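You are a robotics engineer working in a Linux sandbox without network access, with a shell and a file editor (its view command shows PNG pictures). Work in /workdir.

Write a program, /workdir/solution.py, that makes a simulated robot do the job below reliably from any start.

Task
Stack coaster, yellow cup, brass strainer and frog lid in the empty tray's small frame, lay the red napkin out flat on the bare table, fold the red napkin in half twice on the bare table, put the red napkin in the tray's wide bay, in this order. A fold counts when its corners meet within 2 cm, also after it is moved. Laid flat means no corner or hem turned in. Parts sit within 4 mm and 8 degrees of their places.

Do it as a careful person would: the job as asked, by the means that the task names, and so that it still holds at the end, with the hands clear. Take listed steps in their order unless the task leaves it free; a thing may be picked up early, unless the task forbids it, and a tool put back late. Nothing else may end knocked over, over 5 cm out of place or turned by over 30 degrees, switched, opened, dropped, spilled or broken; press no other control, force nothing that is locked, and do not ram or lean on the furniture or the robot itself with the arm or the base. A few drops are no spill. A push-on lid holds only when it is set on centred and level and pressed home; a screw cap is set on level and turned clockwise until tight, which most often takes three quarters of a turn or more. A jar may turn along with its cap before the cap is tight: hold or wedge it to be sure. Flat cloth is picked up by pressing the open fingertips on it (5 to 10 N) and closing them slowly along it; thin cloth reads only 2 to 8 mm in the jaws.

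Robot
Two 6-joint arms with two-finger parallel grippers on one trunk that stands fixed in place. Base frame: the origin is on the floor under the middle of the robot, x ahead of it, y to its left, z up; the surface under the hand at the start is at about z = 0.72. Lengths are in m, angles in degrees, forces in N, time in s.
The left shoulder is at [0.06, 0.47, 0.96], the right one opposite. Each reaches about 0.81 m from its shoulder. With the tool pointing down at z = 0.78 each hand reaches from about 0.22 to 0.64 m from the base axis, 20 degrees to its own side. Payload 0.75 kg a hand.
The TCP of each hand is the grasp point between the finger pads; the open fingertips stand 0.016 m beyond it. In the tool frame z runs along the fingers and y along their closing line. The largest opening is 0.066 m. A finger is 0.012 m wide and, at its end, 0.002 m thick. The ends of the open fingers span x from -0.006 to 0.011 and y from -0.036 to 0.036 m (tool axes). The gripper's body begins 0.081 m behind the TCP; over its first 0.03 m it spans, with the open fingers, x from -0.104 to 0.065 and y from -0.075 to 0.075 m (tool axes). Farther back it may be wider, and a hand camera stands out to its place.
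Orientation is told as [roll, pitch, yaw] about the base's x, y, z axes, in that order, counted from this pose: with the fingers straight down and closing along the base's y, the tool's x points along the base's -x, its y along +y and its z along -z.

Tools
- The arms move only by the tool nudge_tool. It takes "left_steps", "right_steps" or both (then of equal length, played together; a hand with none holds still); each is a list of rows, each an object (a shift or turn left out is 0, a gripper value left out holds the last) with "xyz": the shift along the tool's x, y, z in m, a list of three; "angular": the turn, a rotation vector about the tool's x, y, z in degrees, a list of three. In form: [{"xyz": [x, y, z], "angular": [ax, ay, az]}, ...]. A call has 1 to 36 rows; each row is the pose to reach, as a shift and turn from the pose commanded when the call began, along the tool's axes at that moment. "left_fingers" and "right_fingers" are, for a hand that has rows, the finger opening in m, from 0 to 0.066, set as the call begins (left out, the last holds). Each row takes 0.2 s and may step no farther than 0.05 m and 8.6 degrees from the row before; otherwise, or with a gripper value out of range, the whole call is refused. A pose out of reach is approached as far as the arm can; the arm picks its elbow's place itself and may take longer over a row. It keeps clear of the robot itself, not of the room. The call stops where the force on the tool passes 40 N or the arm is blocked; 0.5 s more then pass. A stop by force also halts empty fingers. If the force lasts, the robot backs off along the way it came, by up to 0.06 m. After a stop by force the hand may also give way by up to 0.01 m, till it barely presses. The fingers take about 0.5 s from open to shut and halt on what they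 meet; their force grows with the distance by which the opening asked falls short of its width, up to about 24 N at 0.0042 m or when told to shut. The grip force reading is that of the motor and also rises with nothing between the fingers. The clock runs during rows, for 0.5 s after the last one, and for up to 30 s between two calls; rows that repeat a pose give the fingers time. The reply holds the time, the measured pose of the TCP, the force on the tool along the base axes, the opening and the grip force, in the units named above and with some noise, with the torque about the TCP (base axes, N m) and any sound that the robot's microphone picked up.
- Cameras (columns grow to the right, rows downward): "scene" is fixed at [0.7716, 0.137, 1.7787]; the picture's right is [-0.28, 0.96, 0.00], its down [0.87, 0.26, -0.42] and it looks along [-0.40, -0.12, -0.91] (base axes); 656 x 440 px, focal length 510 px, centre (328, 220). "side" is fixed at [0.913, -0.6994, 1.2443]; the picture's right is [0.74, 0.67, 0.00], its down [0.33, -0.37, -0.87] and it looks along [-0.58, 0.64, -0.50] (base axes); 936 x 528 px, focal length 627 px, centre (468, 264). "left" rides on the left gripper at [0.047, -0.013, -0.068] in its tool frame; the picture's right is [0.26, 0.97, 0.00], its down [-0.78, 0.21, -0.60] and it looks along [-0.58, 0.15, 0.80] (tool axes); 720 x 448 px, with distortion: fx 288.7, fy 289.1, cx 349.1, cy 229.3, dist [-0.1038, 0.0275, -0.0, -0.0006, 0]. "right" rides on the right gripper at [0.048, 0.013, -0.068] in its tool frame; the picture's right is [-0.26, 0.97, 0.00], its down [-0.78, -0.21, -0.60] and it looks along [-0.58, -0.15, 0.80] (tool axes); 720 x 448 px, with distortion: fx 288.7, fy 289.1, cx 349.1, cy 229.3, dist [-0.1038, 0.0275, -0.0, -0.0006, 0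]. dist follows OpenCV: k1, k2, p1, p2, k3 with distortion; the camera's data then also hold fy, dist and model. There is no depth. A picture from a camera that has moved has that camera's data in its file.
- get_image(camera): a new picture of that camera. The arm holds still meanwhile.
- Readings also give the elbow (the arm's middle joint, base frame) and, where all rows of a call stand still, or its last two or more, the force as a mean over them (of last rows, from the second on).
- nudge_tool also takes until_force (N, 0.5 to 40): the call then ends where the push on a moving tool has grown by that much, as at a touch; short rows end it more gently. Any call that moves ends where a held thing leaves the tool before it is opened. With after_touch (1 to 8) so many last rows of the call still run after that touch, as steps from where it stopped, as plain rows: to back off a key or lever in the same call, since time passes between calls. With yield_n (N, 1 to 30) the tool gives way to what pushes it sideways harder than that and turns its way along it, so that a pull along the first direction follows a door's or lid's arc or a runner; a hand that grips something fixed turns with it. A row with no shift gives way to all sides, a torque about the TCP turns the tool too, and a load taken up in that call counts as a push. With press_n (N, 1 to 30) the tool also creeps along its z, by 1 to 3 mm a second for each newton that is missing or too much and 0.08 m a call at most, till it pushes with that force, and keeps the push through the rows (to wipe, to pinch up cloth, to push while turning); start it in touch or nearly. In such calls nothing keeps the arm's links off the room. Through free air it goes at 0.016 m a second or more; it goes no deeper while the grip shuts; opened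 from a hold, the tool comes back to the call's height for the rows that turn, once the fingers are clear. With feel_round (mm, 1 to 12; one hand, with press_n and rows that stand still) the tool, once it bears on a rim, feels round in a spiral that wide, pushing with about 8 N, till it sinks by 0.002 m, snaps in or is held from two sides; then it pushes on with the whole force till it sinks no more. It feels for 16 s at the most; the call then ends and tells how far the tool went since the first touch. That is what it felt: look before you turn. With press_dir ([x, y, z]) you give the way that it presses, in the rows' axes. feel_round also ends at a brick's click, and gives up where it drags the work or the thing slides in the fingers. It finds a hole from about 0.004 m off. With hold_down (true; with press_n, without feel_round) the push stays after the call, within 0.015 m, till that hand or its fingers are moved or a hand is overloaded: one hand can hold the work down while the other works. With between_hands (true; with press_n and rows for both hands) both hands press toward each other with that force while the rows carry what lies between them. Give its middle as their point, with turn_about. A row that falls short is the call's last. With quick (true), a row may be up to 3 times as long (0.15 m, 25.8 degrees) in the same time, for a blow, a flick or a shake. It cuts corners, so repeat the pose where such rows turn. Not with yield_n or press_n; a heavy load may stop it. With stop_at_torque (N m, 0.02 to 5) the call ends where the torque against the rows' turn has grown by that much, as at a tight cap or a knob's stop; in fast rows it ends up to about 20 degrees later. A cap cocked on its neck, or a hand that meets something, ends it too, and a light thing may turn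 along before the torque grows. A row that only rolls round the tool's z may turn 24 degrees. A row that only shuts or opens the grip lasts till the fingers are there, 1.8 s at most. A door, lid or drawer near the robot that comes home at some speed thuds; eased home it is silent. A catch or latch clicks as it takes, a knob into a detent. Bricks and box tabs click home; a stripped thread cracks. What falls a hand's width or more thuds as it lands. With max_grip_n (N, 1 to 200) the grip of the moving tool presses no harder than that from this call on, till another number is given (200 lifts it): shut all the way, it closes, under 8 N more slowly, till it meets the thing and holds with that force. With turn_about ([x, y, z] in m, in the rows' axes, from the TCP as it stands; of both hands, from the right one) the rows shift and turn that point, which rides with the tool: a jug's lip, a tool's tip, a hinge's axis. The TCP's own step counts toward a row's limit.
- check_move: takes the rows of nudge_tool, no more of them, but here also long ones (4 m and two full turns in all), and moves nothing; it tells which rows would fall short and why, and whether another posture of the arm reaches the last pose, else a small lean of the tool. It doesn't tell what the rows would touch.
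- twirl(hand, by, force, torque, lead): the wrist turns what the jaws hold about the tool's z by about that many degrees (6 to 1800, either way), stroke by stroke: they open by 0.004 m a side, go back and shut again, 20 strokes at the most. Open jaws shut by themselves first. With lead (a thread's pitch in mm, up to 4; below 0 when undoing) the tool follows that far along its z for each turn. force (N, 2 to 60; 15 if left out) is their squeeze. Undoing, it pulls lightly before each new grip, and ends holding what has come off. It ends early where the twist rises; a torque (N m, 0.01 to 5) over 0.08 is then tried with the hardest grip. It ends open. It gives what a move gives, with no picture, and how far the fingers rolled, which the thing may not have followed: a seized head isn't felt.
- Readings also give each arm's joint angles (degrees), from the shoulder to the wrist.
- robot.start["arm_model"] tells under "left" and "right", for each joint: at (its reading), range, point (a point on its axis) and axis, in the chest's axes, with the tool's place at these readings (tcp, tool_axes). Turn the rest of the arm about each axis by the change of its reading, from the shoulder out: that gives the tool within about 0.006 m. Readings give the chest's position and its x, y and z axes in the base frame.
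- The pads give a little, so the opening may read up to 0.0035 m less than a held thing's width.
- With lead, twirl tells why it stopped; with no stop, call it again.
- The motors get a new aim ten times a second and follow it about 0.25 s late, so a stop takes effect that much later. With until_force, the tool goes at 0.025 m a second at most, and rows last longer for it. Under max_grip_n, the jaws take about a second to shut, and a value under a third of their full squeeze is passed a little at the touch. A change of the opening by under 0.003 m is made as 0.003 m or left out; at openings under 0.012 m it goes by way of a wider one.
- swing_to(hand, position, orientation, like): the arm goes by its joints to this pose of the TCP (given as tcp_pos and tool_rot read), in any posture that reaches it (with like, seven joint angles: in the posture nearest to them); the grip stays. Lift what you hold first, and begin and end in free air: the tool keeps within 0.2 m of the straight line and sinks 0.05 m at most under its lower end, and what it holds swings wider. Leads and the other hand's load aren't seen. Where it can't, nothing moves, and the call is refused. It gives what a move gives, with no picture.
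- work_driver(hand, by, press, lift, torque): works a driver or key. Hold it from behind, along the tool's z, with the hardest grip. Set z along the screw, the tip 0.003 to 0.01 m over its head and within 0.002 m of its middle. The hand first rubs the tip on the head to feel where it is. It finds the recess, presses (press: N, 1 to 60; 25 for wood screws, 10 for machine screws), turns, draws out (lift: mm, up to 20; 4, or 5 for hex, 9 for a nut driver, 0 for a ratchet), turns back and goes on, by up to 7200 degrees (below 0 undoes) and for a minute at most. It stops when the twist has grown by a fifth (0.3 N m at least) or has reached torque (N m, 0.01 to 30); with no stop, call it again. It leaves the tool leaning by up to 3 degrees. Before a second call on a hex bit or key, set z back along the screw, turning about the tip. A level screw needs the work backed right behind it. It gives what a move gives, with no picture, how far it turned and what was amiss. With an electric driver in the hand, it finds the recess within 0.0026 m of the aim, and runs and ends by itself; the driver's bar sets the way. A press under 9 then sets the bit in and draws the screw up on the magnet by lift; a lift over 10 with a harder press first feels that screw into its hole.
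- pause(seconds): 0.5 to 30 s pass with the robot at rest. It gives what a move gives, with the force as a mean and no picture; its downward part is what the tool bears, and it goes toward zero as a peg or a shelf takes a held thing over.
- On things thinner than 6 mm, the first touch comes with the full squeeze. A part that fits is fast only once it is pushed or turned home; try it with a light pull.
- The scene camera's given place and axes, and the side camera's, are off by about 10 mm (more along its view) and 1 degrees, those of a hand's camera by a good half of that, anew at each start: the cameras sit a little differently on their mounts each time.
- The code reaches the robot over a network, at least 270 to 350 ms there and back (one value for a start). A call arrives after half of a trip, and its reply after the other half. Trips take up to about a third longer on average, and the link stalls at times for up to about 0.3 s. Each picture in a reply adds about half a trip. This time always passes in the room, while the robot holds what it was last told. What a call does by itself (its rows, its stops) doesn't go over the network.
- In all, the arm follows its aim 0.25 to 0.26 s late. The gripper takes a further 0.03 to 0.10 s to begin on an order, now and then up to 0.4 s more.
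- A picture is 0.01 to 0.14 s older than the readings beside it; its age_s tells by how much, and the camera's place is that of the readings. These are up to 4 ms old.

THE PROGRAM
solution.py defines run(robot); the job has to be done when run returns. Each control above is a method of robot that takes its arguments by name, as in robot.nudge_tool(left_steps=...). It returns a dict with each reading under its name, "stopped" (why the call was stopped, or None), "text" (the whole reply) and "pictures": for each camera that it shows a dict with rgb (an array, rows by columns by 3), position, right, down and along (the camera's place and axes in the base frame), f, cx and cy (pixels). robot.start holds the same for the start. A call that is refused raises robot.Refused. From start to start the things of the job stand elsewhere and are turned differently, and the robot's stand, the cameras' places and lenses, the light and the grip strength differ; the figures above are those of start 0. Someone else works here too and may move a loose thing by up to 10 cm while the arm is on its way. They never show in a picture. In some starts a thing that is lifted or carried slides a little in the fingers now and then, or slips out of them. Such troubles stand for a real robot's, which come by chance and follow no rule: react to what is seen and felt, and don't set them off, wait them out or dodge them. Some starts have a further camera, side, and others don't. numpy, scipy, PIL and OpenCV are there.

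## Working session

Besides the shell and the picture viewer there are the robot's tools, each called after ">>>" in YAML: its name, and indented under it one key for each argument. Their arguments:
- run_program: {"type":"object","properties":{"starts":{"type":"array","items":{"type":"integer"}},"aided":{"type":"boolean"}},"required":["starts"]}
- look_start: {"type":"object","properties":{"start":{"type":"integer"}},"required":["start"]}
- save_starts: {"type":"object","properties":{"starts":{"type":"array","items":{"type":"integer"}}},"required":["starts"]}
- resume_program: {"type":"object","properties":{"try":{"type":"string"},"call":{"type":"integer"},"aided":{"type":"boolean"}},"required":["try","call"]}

Start 0 reads:
t: 0.0
left_tcp_pos: [0.3912, 0.1431, 0.9487]
left_tool_rot: [0.6, 0.6, -0.3]
left_force: [0.1, 0.0, 0.0]
left_torque: [0.04, 0.04, -0.01]
left_grip_width: 0.0659
left_grip_force: 0.1
left_joint angles: [44.6, 23.7, 0.0, 78.3, 0.1, 78.9, 44.3]
left_elbow: [0.185, 0.3469, 1.211]
right_tcp_pos: [0.3221, -0.144, 1.0492]
right_tool_rot: [-0.7, 0.5, 0.2]
right_force: [0.6, 0.5, -0.4]
right_torque: [-0.03, 0.03, 0.02]
right_grip_width: 0.0659
right_grip_force: 0.1
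right_joint angles: [51.2, 12.2, 0.0, 76.3, -0.1, 92.4, 51.0]
right_elbow: [0.1359, -0.3751, 1.241]
chest position: [0.0001, 0.0001, 0.9598]
chest axes: [[1.0, -0.0002, 0.0], [0.0002, 1.0, 0.0], [0.0, 0.0, 1.0]]
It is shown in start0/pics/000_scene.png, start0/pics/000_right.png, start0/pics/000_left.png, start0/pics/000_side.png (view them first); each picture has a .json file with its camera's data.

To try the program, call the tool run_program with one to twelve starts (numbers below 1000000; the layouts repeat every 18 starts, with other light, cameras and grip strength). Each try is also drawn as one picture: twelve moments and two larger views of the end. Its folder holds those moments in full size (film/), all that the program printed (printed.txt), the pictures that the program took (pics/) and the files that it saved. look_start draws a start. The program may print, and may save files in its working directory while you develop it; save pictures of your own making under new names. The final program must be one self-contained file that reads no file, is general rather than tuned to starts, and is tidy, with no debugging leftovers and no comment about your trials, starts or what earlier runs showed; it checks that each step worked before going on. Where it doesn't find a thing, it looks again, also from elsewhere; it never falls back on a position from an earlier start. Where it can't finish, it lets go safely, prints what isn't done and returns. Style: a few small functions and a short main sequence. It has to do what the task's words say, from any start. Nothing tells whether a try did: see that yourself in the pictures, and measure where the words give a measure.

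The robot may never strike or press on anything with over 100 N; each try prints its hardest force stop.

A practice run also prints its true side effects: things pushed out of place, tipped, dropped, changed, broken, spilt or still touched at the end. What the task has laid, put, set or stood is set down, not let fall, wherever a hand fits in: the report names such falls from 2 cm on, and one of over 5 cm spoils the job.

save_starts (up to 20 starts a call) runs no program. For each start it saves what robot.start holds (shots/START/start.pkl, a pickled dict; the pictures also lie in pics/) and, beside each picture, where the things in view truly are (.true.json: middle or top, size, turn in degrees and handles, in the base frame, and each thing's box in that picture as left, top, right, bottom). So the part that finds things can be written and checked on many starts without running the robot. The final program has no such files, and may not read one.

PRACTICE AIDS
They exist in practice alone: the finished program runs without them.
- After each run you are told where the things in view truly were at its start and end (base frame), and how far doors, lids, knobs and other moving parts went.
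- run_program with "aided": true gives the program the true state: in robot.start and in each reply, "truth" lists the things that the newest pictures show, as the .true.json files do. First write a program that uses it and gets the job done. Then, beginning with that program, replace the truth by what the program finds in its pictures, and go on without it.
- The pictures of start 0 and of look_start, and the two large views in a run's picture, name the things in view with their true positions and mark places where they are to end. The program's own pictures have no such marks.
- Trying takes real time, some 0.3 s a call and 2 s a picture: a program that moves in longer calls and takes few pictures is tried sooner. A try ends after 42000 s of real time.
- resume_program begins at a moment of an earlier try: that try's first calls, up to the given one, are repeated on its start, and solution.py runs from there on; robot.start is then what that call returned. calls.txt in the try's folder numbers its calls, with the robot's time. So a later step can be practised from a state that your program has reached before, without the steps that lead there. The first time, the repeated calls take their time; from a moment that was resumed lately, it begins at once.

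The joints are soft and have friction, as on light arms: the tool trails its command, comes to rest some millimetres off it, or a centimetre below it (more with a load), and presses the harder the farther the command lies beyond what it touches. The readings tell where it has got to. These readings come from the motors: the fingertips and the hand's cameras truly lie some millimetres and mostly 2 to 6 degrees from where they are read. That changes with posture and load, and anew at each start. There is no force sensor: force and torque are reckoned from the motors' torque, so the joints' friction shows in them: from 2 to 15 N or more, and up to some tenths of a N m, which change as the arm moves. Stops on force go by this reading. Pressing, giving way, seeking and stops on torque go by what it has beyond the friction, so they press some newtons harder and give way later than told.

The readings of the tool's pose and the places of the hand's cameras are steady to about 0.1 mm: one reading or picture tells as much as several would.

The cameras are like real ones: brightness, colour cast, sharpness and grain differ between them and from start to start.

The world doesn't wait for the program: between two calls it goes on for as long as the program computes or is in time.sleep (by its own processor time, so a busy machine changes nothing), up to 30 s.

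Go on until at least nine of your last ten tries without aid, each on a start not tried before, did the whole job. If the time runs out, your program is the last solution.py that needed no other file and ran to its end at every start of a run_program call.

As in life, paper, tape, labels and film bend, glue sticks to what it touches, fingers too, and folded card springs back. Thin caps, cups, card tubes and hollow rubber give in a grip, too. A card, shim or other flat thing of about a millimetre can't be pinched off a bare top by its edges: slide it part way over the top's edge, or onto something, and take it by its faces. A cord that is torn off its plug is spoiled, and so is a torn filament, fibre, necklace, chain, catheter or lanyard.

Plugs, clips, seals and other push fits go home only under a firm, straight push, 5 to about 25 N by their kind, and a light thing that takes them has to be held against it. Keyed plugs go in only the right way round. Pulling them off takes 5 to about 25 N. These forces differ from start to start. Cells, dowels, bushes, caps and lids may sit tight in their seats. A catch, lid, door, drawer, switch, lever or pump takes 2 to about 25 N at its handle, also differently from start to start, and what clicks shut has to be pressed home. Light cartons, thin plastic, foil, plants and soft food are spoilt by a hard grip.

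```bash
cd /workdir; ls -laR . | head -50; for f in start0/pics/*.json; do echo $f; cat $f; echo; done; nproc; free -g; python3 -c "import cv2, scipy, numpy; print(cv2.__version__, scipy.__version__, numpy.__version__)"; pip list 2>/dev/null
```

```text
.:
total 16
drwxr-xr-x  4 agent agent 4096 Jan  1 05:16 .
drwxr-xr-x 22 root  root  4096 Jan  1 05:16 ..
drwxr-xr-x  2 agent agent 4096 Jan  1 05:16 pics
drwxr-xr-x  3 agent agent 4096 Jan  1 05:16 start0

./pics:
total 8
drwxr-xr-x 2 agent agent 4096 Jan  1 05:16 .
drwxr-xr-x 4 agent agent 4096 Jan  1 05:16 ..

./start0:
total 12
drwxr-xr-x 3 agent agent 4096 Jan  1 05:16 .
drwxr-xr-x 4 agent agent 4096 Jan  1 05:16 ..
drwxr-xr-x 2 agent agent 4096 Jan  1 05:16 pics

./start0/pics:
total 2224
drwxr-xr-x 2 agent agent   4096 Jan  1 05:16 .
drwxr-xr-x 3 agent agent   4096 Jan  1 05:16 ..
-rw-r--r-- 1 agent agent    273 Jan  1  1970 000_left.json
-rw-r--r-- 1 agent agent 490656 Jan  1  1970 000_left.png
-rw-r--r-- 1 agent agent    274 Jan  1  1970 000_right.json
-rw-r--r-- 1 agent agent 434536 Jan  1  1970 000_right.png
-rw-r--r-- 1 agent agent    196 Jan  1  1970 000_scene.json
-rw-r--r-- 1 agent agent 472513 Jan  1  1970 000_scene.png
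-rw-r--r-- 1 agent agent    197 Jan  1  1970 000_side.json
-rw-r--r-- 1 agent agent 844749 Jan  1  1970 000_side.png
start0/pics/000_left.json
{"position": [0.3455, 0.1292, 1.0162], "right": [-0.2532, 0.9673, 0.0143], "down": [0.7839, 0.1965, 0.5891], "along": [0.567, 0.1603, -0.808], "f": 288.7, "cx": 349.1, "cy": 229.3, "fy": 289.1, "dist": [-0.1038, 0.0275, -0.0, -0.0006, 0], "model": "radial", "age_s": 0.046}
start0/pics/000_right.json
{"position": [0.275, -0.1306, 1.1167], "right": [0.2507, 0.968, -0.0134], "down": [0.7825, -0.1945, 0.5915], "along": [0.57, -0.1588, -0.8062], "f": 288.7, "cx": 349.1, "cy": 229.3, "fy": 289.1, "dist": [-0.1038, 0.0275, -0.0, -0.0006, 0], "model": "radial", "age_s": 0.032}
start0/pics/000_scene.json
{"position": [0.7716, 0.137, 1.7787], "right": [-0.283, 0.9591, 0.0], "down": [0.8695, 0.2565, -0.4221], "along": [-0.4049, -0.1194, -0.9065], "f": 509.9, "cx": 328.0, "cy": 220.0, "age_s": 0.067}
start0/pics/000_side.json
{"position": [0.913, -0.6994, 1.2443], "right": [0.7426, 0.6697, 0.0], "down": [0.3348, -0.3712, -0.8661], "along": [-0.5801, 0.6432, -0.4998], "f": 626.6, "cx": 468.0, "cy": 264.0, "age_s": 0.082}
2
               total        used        free      shared  buff/cache   available
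Mem:               3           0           3           0           0           3
Swap:              0           0           0
4.12.0 1.16.1 2.3.5
```

View /workdir/start0/pics/000_scene.png

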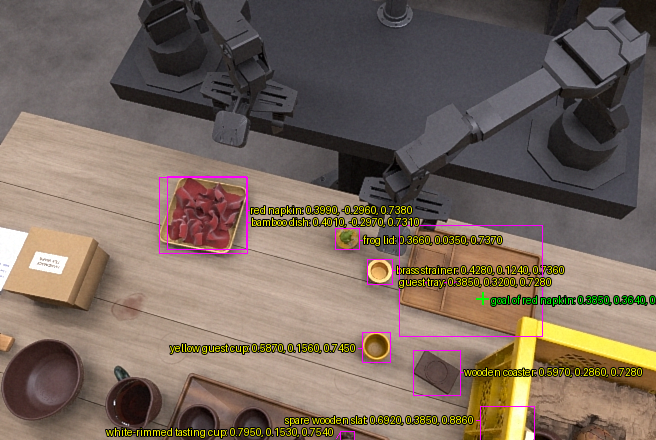

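View /workdir/start0/pics/000_side.png

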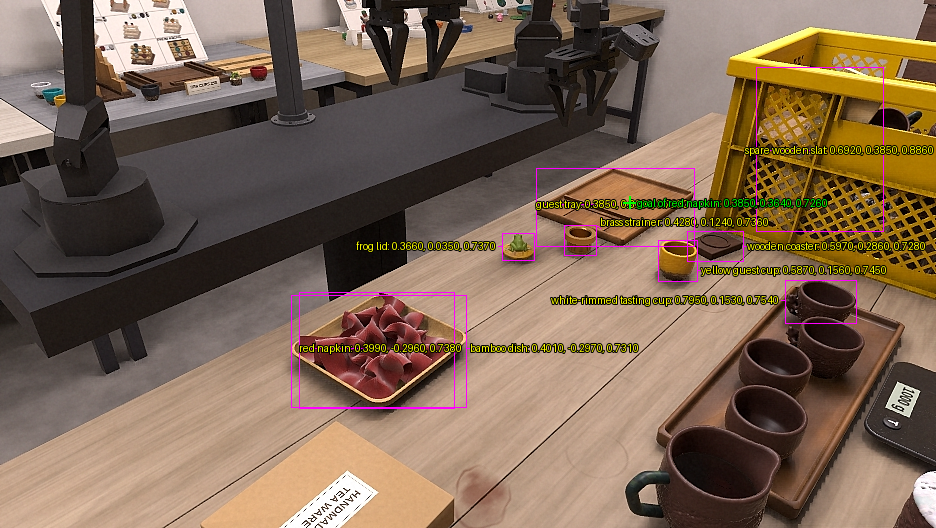

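View /workdir/start0/pics/000_left.png

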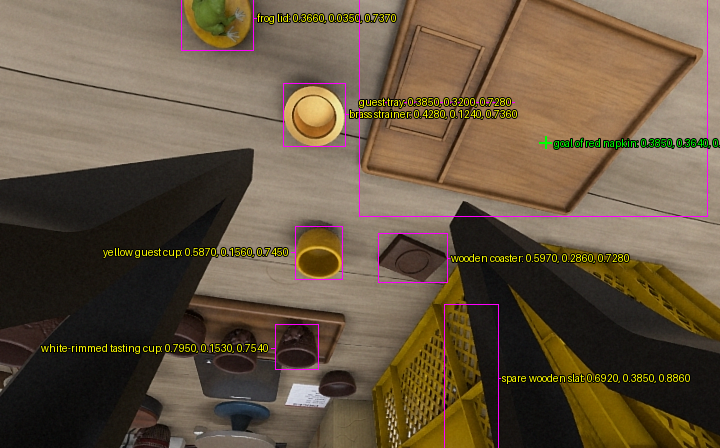

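View /workdir/start0/pics/000_right.png

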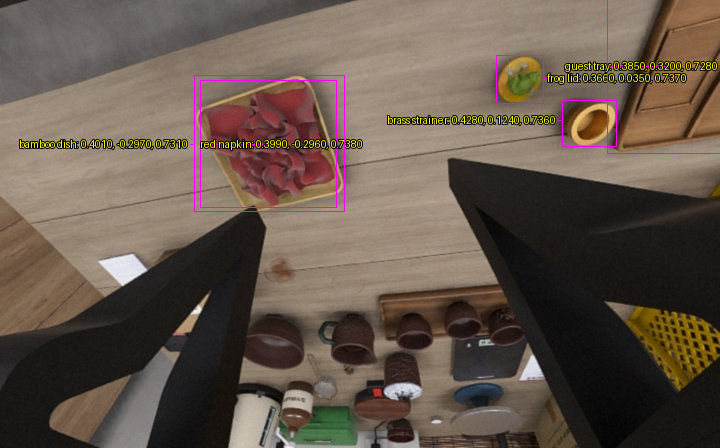

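>>> save_starts:
  starts: [0,1,2,3,4,5,6,7,8,9,10,11,12,13,14,15,16,17]

```text
shots/0: start.pkl, pics/000_scene.true.json, pics/000_right.true.json, pics/000_left.true.json, pics/000_side.true.json
shots/1: start.pkl, pics/000_scene.true.json, pics/000_right.true.json, pics/000_left.true.json, pics/000_side.true.json
shots/2: start.pkl, pics/000_scene.true.json, pics/000_right.true.json, pics/000_left.true.json, pics/000_side.true.json
shots/3: start.pkl, pics/000_scene.true.json, pics/000_right.true.json, pics/000_left.true.json, pics/000_side.true.json
shots/4: start.pkl, pics/000_scene.true.json, pics/000_right.true.json, pics/000_left.true.json, pics/000_side.true.json
shots/5: start.pkl, pics/000_scene.true.json, pics/000_right.true.json, pics/000_left.true.json, pics/000_side.true.json
shots/6: start.pkl, pics/000_scene.true.json, pics/000_right.true.json, pics/000_left.true.json, pics/000_side.true.json
shots/7: start.pkl, pics/000_scene.true.json, pics/000_right.true.json, pics/000_left.true.json, pics/000_side.true.json
shots/8: start.pkl, pics/000_scene.true.json, pics/000_right.true.json, pics/000_left.true.json, pics/000_side.true.json
shots/9: start.pkl, pics/000_scene.true.json, pics/000_right.true.json, pics/000_left.true.json, pics/000_side.true.json
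shots/10: start.pkl, pics/000_scene.true.json, pics/000_right.true.json, pics/000_left.true.json, pics/000_side.true.json
shots/11: start.pkl, pics/000_scene.true.json, pics/000_right.true.json, pics/000_left.true.json, pics/000_side.true.json
shots/12: start.pkl, pics/000_scene.true.json, pics/000_right.true.json, pics/000_left.true.json, pics/000_side.true.json
shots/13: start.pkl, pics/000_scene.true.json, pics/000_right.true.json, pics/000_left.true.json, pics/000_side.true.json
shots/14: start.pkl, pics/000_scene.true.json, pics/000_right.true.json, pics/000_left.true.json, pics/000_side.true.json
shots/15: start.pkl, pics/000_scene.true.json, pics/000_right.true.json, pics/000_left.true.json, pics/000_side.true.json
shots/16: start.pkl, pics/000_scene.true.json, pics/000_right.true.json, pics/000_left.true.json, pics/000_side.true.json
shots/17: start.pkl, pics/000_scene.true.json, pics/000_right.true.json, pics/000_left.true.json, pics/000_side.true.json
```

```bash
cd /workdir; ls shots/0 shots/0/pics; cat shots/0/pics/000_scene.true.json; echo; python3 -c "
import pickle
s=pickle.load(open('shots/0/start.pkl','rb'))
for k,v in s.items():
    if k=='pictures':
        for c,p in v.items(): print(c,{kk:(vv if kk!='rgb' else vv.shape) for kk,vv in p.items()})
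    else: print(k,':',v)
"
```

```text
shots/0:
pics
start.pkl

shots/0/pics:
000_left.json
000_left.png
000_left.true.json
000_right.json
000_right.png
000_right.true.json
000_scene.json
000_scene.png
000_scene.true.json
000_side.json
000_side.png
000_side.true.json
{"time_s": 0.0, "things": [{"name": "wooden coaster", "centre": [0.597, 0.286, 0.728], "size": [0.054, 0.08, 0.017], "yaw": 164.0, "tilt": 0, "foot_top_z": [0.72, 0.737], "box": [413, 350, 460, 395]}, {"name": "yellow guest cup", "centre": [0.587, 0.156, 0.745], "size": [0.055, 0.055, 0.05], "yaw": 103.0, "tilt": 0, "foot_top_z": [0.72, 0.77], "box": [362, 332, 390, 362]}, {"name": "brass strainer", "centre": [0.428, 0.124, 0.736], "size": [0.052, 0.052, 0.032], "yaw": 94.0, "tilt": 0, "foot_top_z": [0.72, 0.752], "box": [367, 259, 392, 284]}, {"name": "frog lid", "centre": [0.366, 0.035, 0.737], "size": [0.052, 0.052, 0.035], "yaw": -45.0, "tilt": 0, "foot_top_z": [0.72, 0.755], "box": [335, 228, 359, 249]}, {"name": "red napkin", "centre": [0.399, -0.296, 0.738], "corners": [[0.481, -0.365, 0.725], [0.466, -0.215, 0.73], [0.32, -0.225, 0.735], [0.323, -0.365, 0.748]], "top_z": 0.766, "own_corners": [[0.318, -0.228, 0.749], [0.323, -0.365, 0.748], [0.481, -0.365, 0.725], [0.466, -0.215, 0.73]], "lies_open": 0.31, "box": [167, 176, 246, 249]}, {"name": "bare table", "top": [0.493, 0.04, 0.72], "size": [0.58, 0.476], "yaw": -90.0}, {"name": "tray's wide bay", "top": [0.385, 0.364, 0.726], "size": [0.178, 0.176], "yaw": -90.0}, {"name": "guest tray", "centre": [0.385, 0.32, 0.728], "size": [0.28, 0.19, 0.016], "yaw": -90.0, "tilt": 0, "foot_top_z": [0.72, 0.736], "box": [399, 225, 542, 336]}, {"name": "bamboo dish", "centre": [0.401, -0.297, 0.731], "size": [0.17, 0.17, 0.022], "yaw": -86.0, "tilt": 0, "foot_top_z":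 [0.72, 0.742], "box": [159, 177, 247, 253]}, {"name": "spare wooden slat", "centre": [0.692, 0.385, 0.886], "size": [0.011, 0.07, 0.27], "yaw": -90.0, "tilt": 15, "foot_top_z": [0.746, 1.025], "box": [480, 406, 534, 440]}, {"name": "white-rimmed tasting cup", "centre": [0.795, 0.153, 0.754], "size": [0.081, 0.069, 0.052], "yaw": -160.0, "tilt": 0, "foot_top_z": [0.728, 0.78], "box": [340, 431, 354, 440]}]}
stopped : None
text : t: 0.0
left_tcp_pos: [0.3912, 0.1431, 0.9487]
left_tool_rot: [0.6, 0.6, -0.3]
left_force: [0.1, 0.0, 0.0]
left_torque: [0.04, 0.04, -0.01]
left_grip_width: 0.0659
left_grip_force: 0.1
left_joint angles: [44.6, 23.7, 0.0, 78.3, 0.1, 78.9, 44.3]
left_elbow: [0.185, 0.3469, 1.211]
right_tcp_pos: [0.3221, -0.144, 1.0492]
right_tool_rot: [-0.7, 0.5, 0.2]
right_force: [0.6, 0.5, -0.4]
right_torque: [-0.03, 0.03, 0.02]
right_grip_width: 0.0659
right_grip_force: 0.1
right_joint angles: [51.2, 12.2, 0.0, 76.3, -0.1, 92.4, 51.0]
right_elbow: [0.1359, -0.3751, 1.241]
chest position: [0.0001, 0.0001, 0.9598]
chest axes: [[1.0, -0.0002, 0.0], [0.0002, 1.0, 0.0], [0.0, 0.0, 1.0]]
t : 0.0
left_tcp_pos : [0.3912, 0.1431, 0.9487]
left_tool_rot : [0.6, 0.6, -0.3]
left_force : [0.1, 0.0, 0.0]
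left_torque : [0.04, 0.04, -0.01]
left_grip_width : 0.0659
left_grip_force : 0.1
left_joint angles : [44.6, 23.7, 0.0, 78.3, 0.1, 78.9, 44.3]
left_elbow : [0.185, 0.3469, 1.211]
right_tcp_pos : [0.3221, -0.144, 1.0492]
right_tool_rot : [-0.7, 0.5, 0.2]
right_force : [0.6, 0.5, -0.4]
right_torque : [-0.03, 0.03, 0.02]
right_grip_width : 0.0659
right_grip_force : 0.1
right_joint angles : [51.2, 12.2, 0.0, 76.3, -0.1, 92.4, 51.0]
right_elbow : [0.1359, -0.3751, 1.241]
chest position : [0.0001, 0.0001, 0.9598]
chest axes : [[1.0, -0.0002, 0.0], [0.0002, 1.0, 0.0], [0.0, 0.0, 1.0]]
scene {'position': array([0.7716, 0.137 , 1.7787]), 'right': array([-0.283 ,  0.9591,  0.    ]), 'down': array([ 0.8695,  0.2565, -0.4221]), 'along': array([-0.4049, -0.1194, -0.9065]), 'f': 509.9, 'cx': 328.0, 'cy': 220.0, 'age_s': 0.067, 'rgb': (440, 656, 3)}
right {'position': array([ 0.275 , -0.1306,  1.1167]), 'right': array([ 0.2507,  0.968 , -0.0134]), 'down': array([ 0.7825, -0.1945,  0.5915]), 'along': array([ 0.57  , -0.1588, -0.8062]), 'f': 288.7, 'cx': 349.1, 'cy': 229.3, 'fy': 289.1, 'dist': array([-0.1038,  0.0275, -0.    , -0.0006,  0.    ]), 'model': 'radial', 'age_s': 0.032, 'rgb': (448, 720, 3)}
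left {'position': array([0.3455, 0.1292, 1.0162]), 'right': array([-0.2532,  0.9673,  0.0143]), 'down': array([0.7839, 0.1965, 0.5891]), 'along': array([ 0.567 ,  0.1603, -0.808 ]), 'f': 288.7, 'cx': 349.1, 'cy': 229.3, 'fy': 289.1, 'dist': array([-0.1038,  0.0275, -0.    , -0.0006,  0.    ]), 'model': 'radial', 'age_s': 0.046, 'rgb': (448, 720, 3)}
side {'position': array([ 0.913 , -0.6994,  1.2443]), 'right': array([0.7426, 0.6697, 0.    ]), 'down': array([ 0.3348, -0.3712, -0.8661]), 'along': array([-0.5801,  0.6432, -0.4998]), 'f': 626.6, 'cx': 468.0, 'cy': 264.0, 'age_s': 0.082, 'rgb': (528, 936, 3)}
arm_model : {'left': {'at': [44.61, 23.66, 0.0, 78.32, 0.06, 78.89, 44.29], 'range': [[-175.0, 175.0], [-104.0, 70.0], [0.0, 0.0], [2.0, 178.0], [-175.0, 175.0], [-105.0, 126.0], [-175.0, 175.0]], 'point': [[0.06, 0.47, -0.0481], [0.06, 0.47, 0.0], [0.06, 0.47, 0.0], [0.1845, 0.3471, 0.2509], [0.3238, 0.2097, 0.2094], [0.3934, 0.141, 0.1886], [0.3922, 0.1421, 0.0839]], 'axis': [[0.0, 0.0, -1.0], [0.7023, 0.7119, 0.0], [0.0, 0.0, 0.0], [0.7023, 0.7119, 0.0], [-0.6964, 0.687, 0.2076], [0.7021, 0.712, -0.001], [0.0115, -0.01, 0.9999]], 'slides': [False, False, False, False, False, False, False], 'tcp': [0.3912, 0.143, -0.0111], 'tool_axes': [[-0.9999, 0.0045, 0.0108], [0.0046, 0.9999, 0.0099], [-0.0107, 0.01, -0.9999]]}, 'right': {'at': [51.24, 12.16, 0.0, 76.3, -0.06, 92.4, 50.99], 'range': [[-175.0, 175.0], [-104.0, 70.0], [0.0, 0.0], [2.0, 178.0], [-175.0, 175.0], [-105.0, 126.0], [-175.0, 175.0]], 'point': [[0.06, -0.47, -0.048], [0.06, -0.47, 0.0], [0.06, -0.47, 0.0], [0.136, -0.3753, 0.2807], [0.2612, -0.2194, 0.2861], [0.3237, -0.1415, 0.2888], [0.3228, -0.1428, 0.184]], 'axis': [[0.0, 0.0, 1.0], [-0.7798, 0.626, 0.0], [0.0, 0.0, 0.0], [-0.7798, 0.626, 0.0], [0.6258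, 0.7795, 0.0268], [-0.7798, 0.626, -0.001], [-0.0087, -0.0124, -0.9999]], 'slides': [False, False, False, False, False, False, False], 'tcp': [0.3221, -0.1439, 0.089], 'tool_axes': [[-1.0, -0.0035, 0.008], [-0.0036, 0.9999, -0.0124], [-0.0079, -0.0124, -0.9999]]}}
```

```bash
cd /workdir; mkdir -p tmp; python3 -c "
import pickle,numpy as np,cv2
ims=[]
for i in range(18):
    s=pickle.load(open(f'shots/{i}/start.pkl','rb'))
    im=s['pictures']['scene']['rgb'][:,:,::-1].copy()
    print(i,im.shape,list(s['pictures']),s['pictures']['scene']['position'],s['pictures']['scene']['f'], s['left_tcp_pos'], s['right_tcp_pos'], s['chest position'])
    im=cv2.resize(im,(656,440))
    cv2.putText(im,str(i),(10,30),0,1,(0,255,0),2)
    ims.append(im)
for k in range(3):
    cv2.imwrite(f'tmp/m{k}.png',np.vstack([np.hstack(ims[6*k+2*r:6*k+2*r+2]) for r in range(3)]))
"
```

```text
0 (440, 656, 3) ['scene', 'right', 'left', 'side'] [0.7716 0.137  1.7787] 509.9 [0.3912, 0.1431, 0.9487] [0.3221, -0.144, 1.0492] [0.0001, 0.0001, 0.9598]
1 (440, 656, 3) ['scene', 'right', 'left', 'side'] [0.6186 0.021  1.8307] 584.0 [0.3628, 0.2066, 0.9996] [0.4001, -0.1146, 0.9541] [-0.0001, 0.0001, 0.96]
2 (440, 656, 3) ['scene', 'right', 'left', 'side'] [0.5064 0.3018 1.8268] 399.9 [0.4485, 0.2929, 0.9599] [0.2803, -0.0678, 1.0211] [-0.0, 0.0001, 0.96]
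3 (440, 656, 3) ['scene', 'right', 'left', 'side'] [0.5909 0.1019 1.8466] 604.4 [0.3838, 0.2544, 1.0123] [0.3823, -0.165, 0.9565] [-0.0001, -0.0, 0.9601]
4 (440, 656, 3) ['scene', 'right', 'left', 'side'] [ 0.6167 -0.033   1.8215] 521.2 [0.3732, 0.1865, 1.0153] [0.3315, -0.1206, 0.9909] [0.0, 0.0001, 0.9599]
5 (440, 656, 3) ['scene', 'right', 'left', 'side'] [0.8378 0.1539 2.1508] 604.4 [0.4342, 0.3097, 1.012] [0.2843, -0.0462, 0.9275] [0.0, -0.0001, 0.9602]
6 (440, 656, 3) ['scene', 'right', 'left', 'side'] [ 0.6861 -0.0755  2.1533] 604.4 [0.3882, 0.15, 0.9491] [0.3174, -0.1541, 1.0415] [0.0001, -0.0, 0.9599]
7 (440, 656, 3) ['scene', 'right', 'left', 'side'] [0.792  0.3446 1.8796] 495.5 [0.3259, 0.7154, 0.9983] [0.4274, -0.2379, 0.9558] [0.0, 0.0, 0.9601]
8 (440, 656, 3) ['scene', 'right', 'left', 'side'] [ 0.1378 -0.2885  2.0934] 532.2 [0.3757, 0.182, 0.9799] [0.3658, -0.2009, 1.0122] [0.0001, -0.0, 0.96]
9 (440, 656, 3) ['scene', 'right', 'left', 'side'] [0.6076 0.0439 1.7842] 459.7 [0.4082, 0.0821, 0.9472] [0.3478, -0.2314, 1.0498] [0.0003, 0.0001, 0.96]
10 (440, 656, 3) ['scene', 'right', 'left', 'side'] [ 0.4494 -0.2535  1.7831] 435.5 [0.3507, 0.0293, 0.9754] [0.3564, -0.2167, 1.0078] [-0.0002, 0.0, 0.9601]
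11 (440, 656, 3) ['scene', 'right', 'left', 'side'] [ 0.5793 -0.1073  1.8256] 425.7 [0.3893, 0.2643, 0.9665] [0.339, -0.0964, 1.0198] [0.0002, 0.0, 0.9602]
12 (440, 656, 3) ['scene', 'right', 'left', 'side'] [0.7095 0.1049 1.8168] 505.2 [0.3677, 0.2805, 0.9552] [0.3499, -0.0418, 0.9857] [0.0001, 0.0001, 0.9601]
13 (440, 656, 3) ['scene', 'right', 'left', 'side'] [0.7897 0.2897 2.153 ] 604.4 [0.4169, 0.2501, 1.0164] [0.2796, -0.0679, 1.0327] [0.0002, 0.0001, 0.9599]
14 (440, 656, 3) ['scene', 'right', 'left', 'side'] [0.7839 0.4008 2.1344] 604.4 [0.3812, 0.2918, 0.991] [0.2773, -0.0786, 1.0532] [-0.0001, -0.0001, 0.9599]
15 (440, 656, 3) ['scene', 'right', 'left', 'side'] [ 0.6176 -0.1333  1.8159] 405.7 [0.3094, 0.1713, 1.0528] [0.324, -0.1386, 0.9962] [-0.0, 0.0, 0.96]
16 (440, 656, 3) ['scene', 'right', 'left', 'side'] [ 0.5559 -0.1841  1.7914] 399.8 [0.3468, 0.0632, 1.0335] [0.3181, -0.153, 1.03] [-0.0, -0.0, 0.9599]
17 (440, 656, 3) ['scene', 'right', 'left', 'side'] [ 0.3643 -0.1144  1.8344] 455.2 [0.4473, 0.2725, 0.9838] [0.3437, -0.0739, 1.0058] [0.0001, 0.0001, 0.9601]
```

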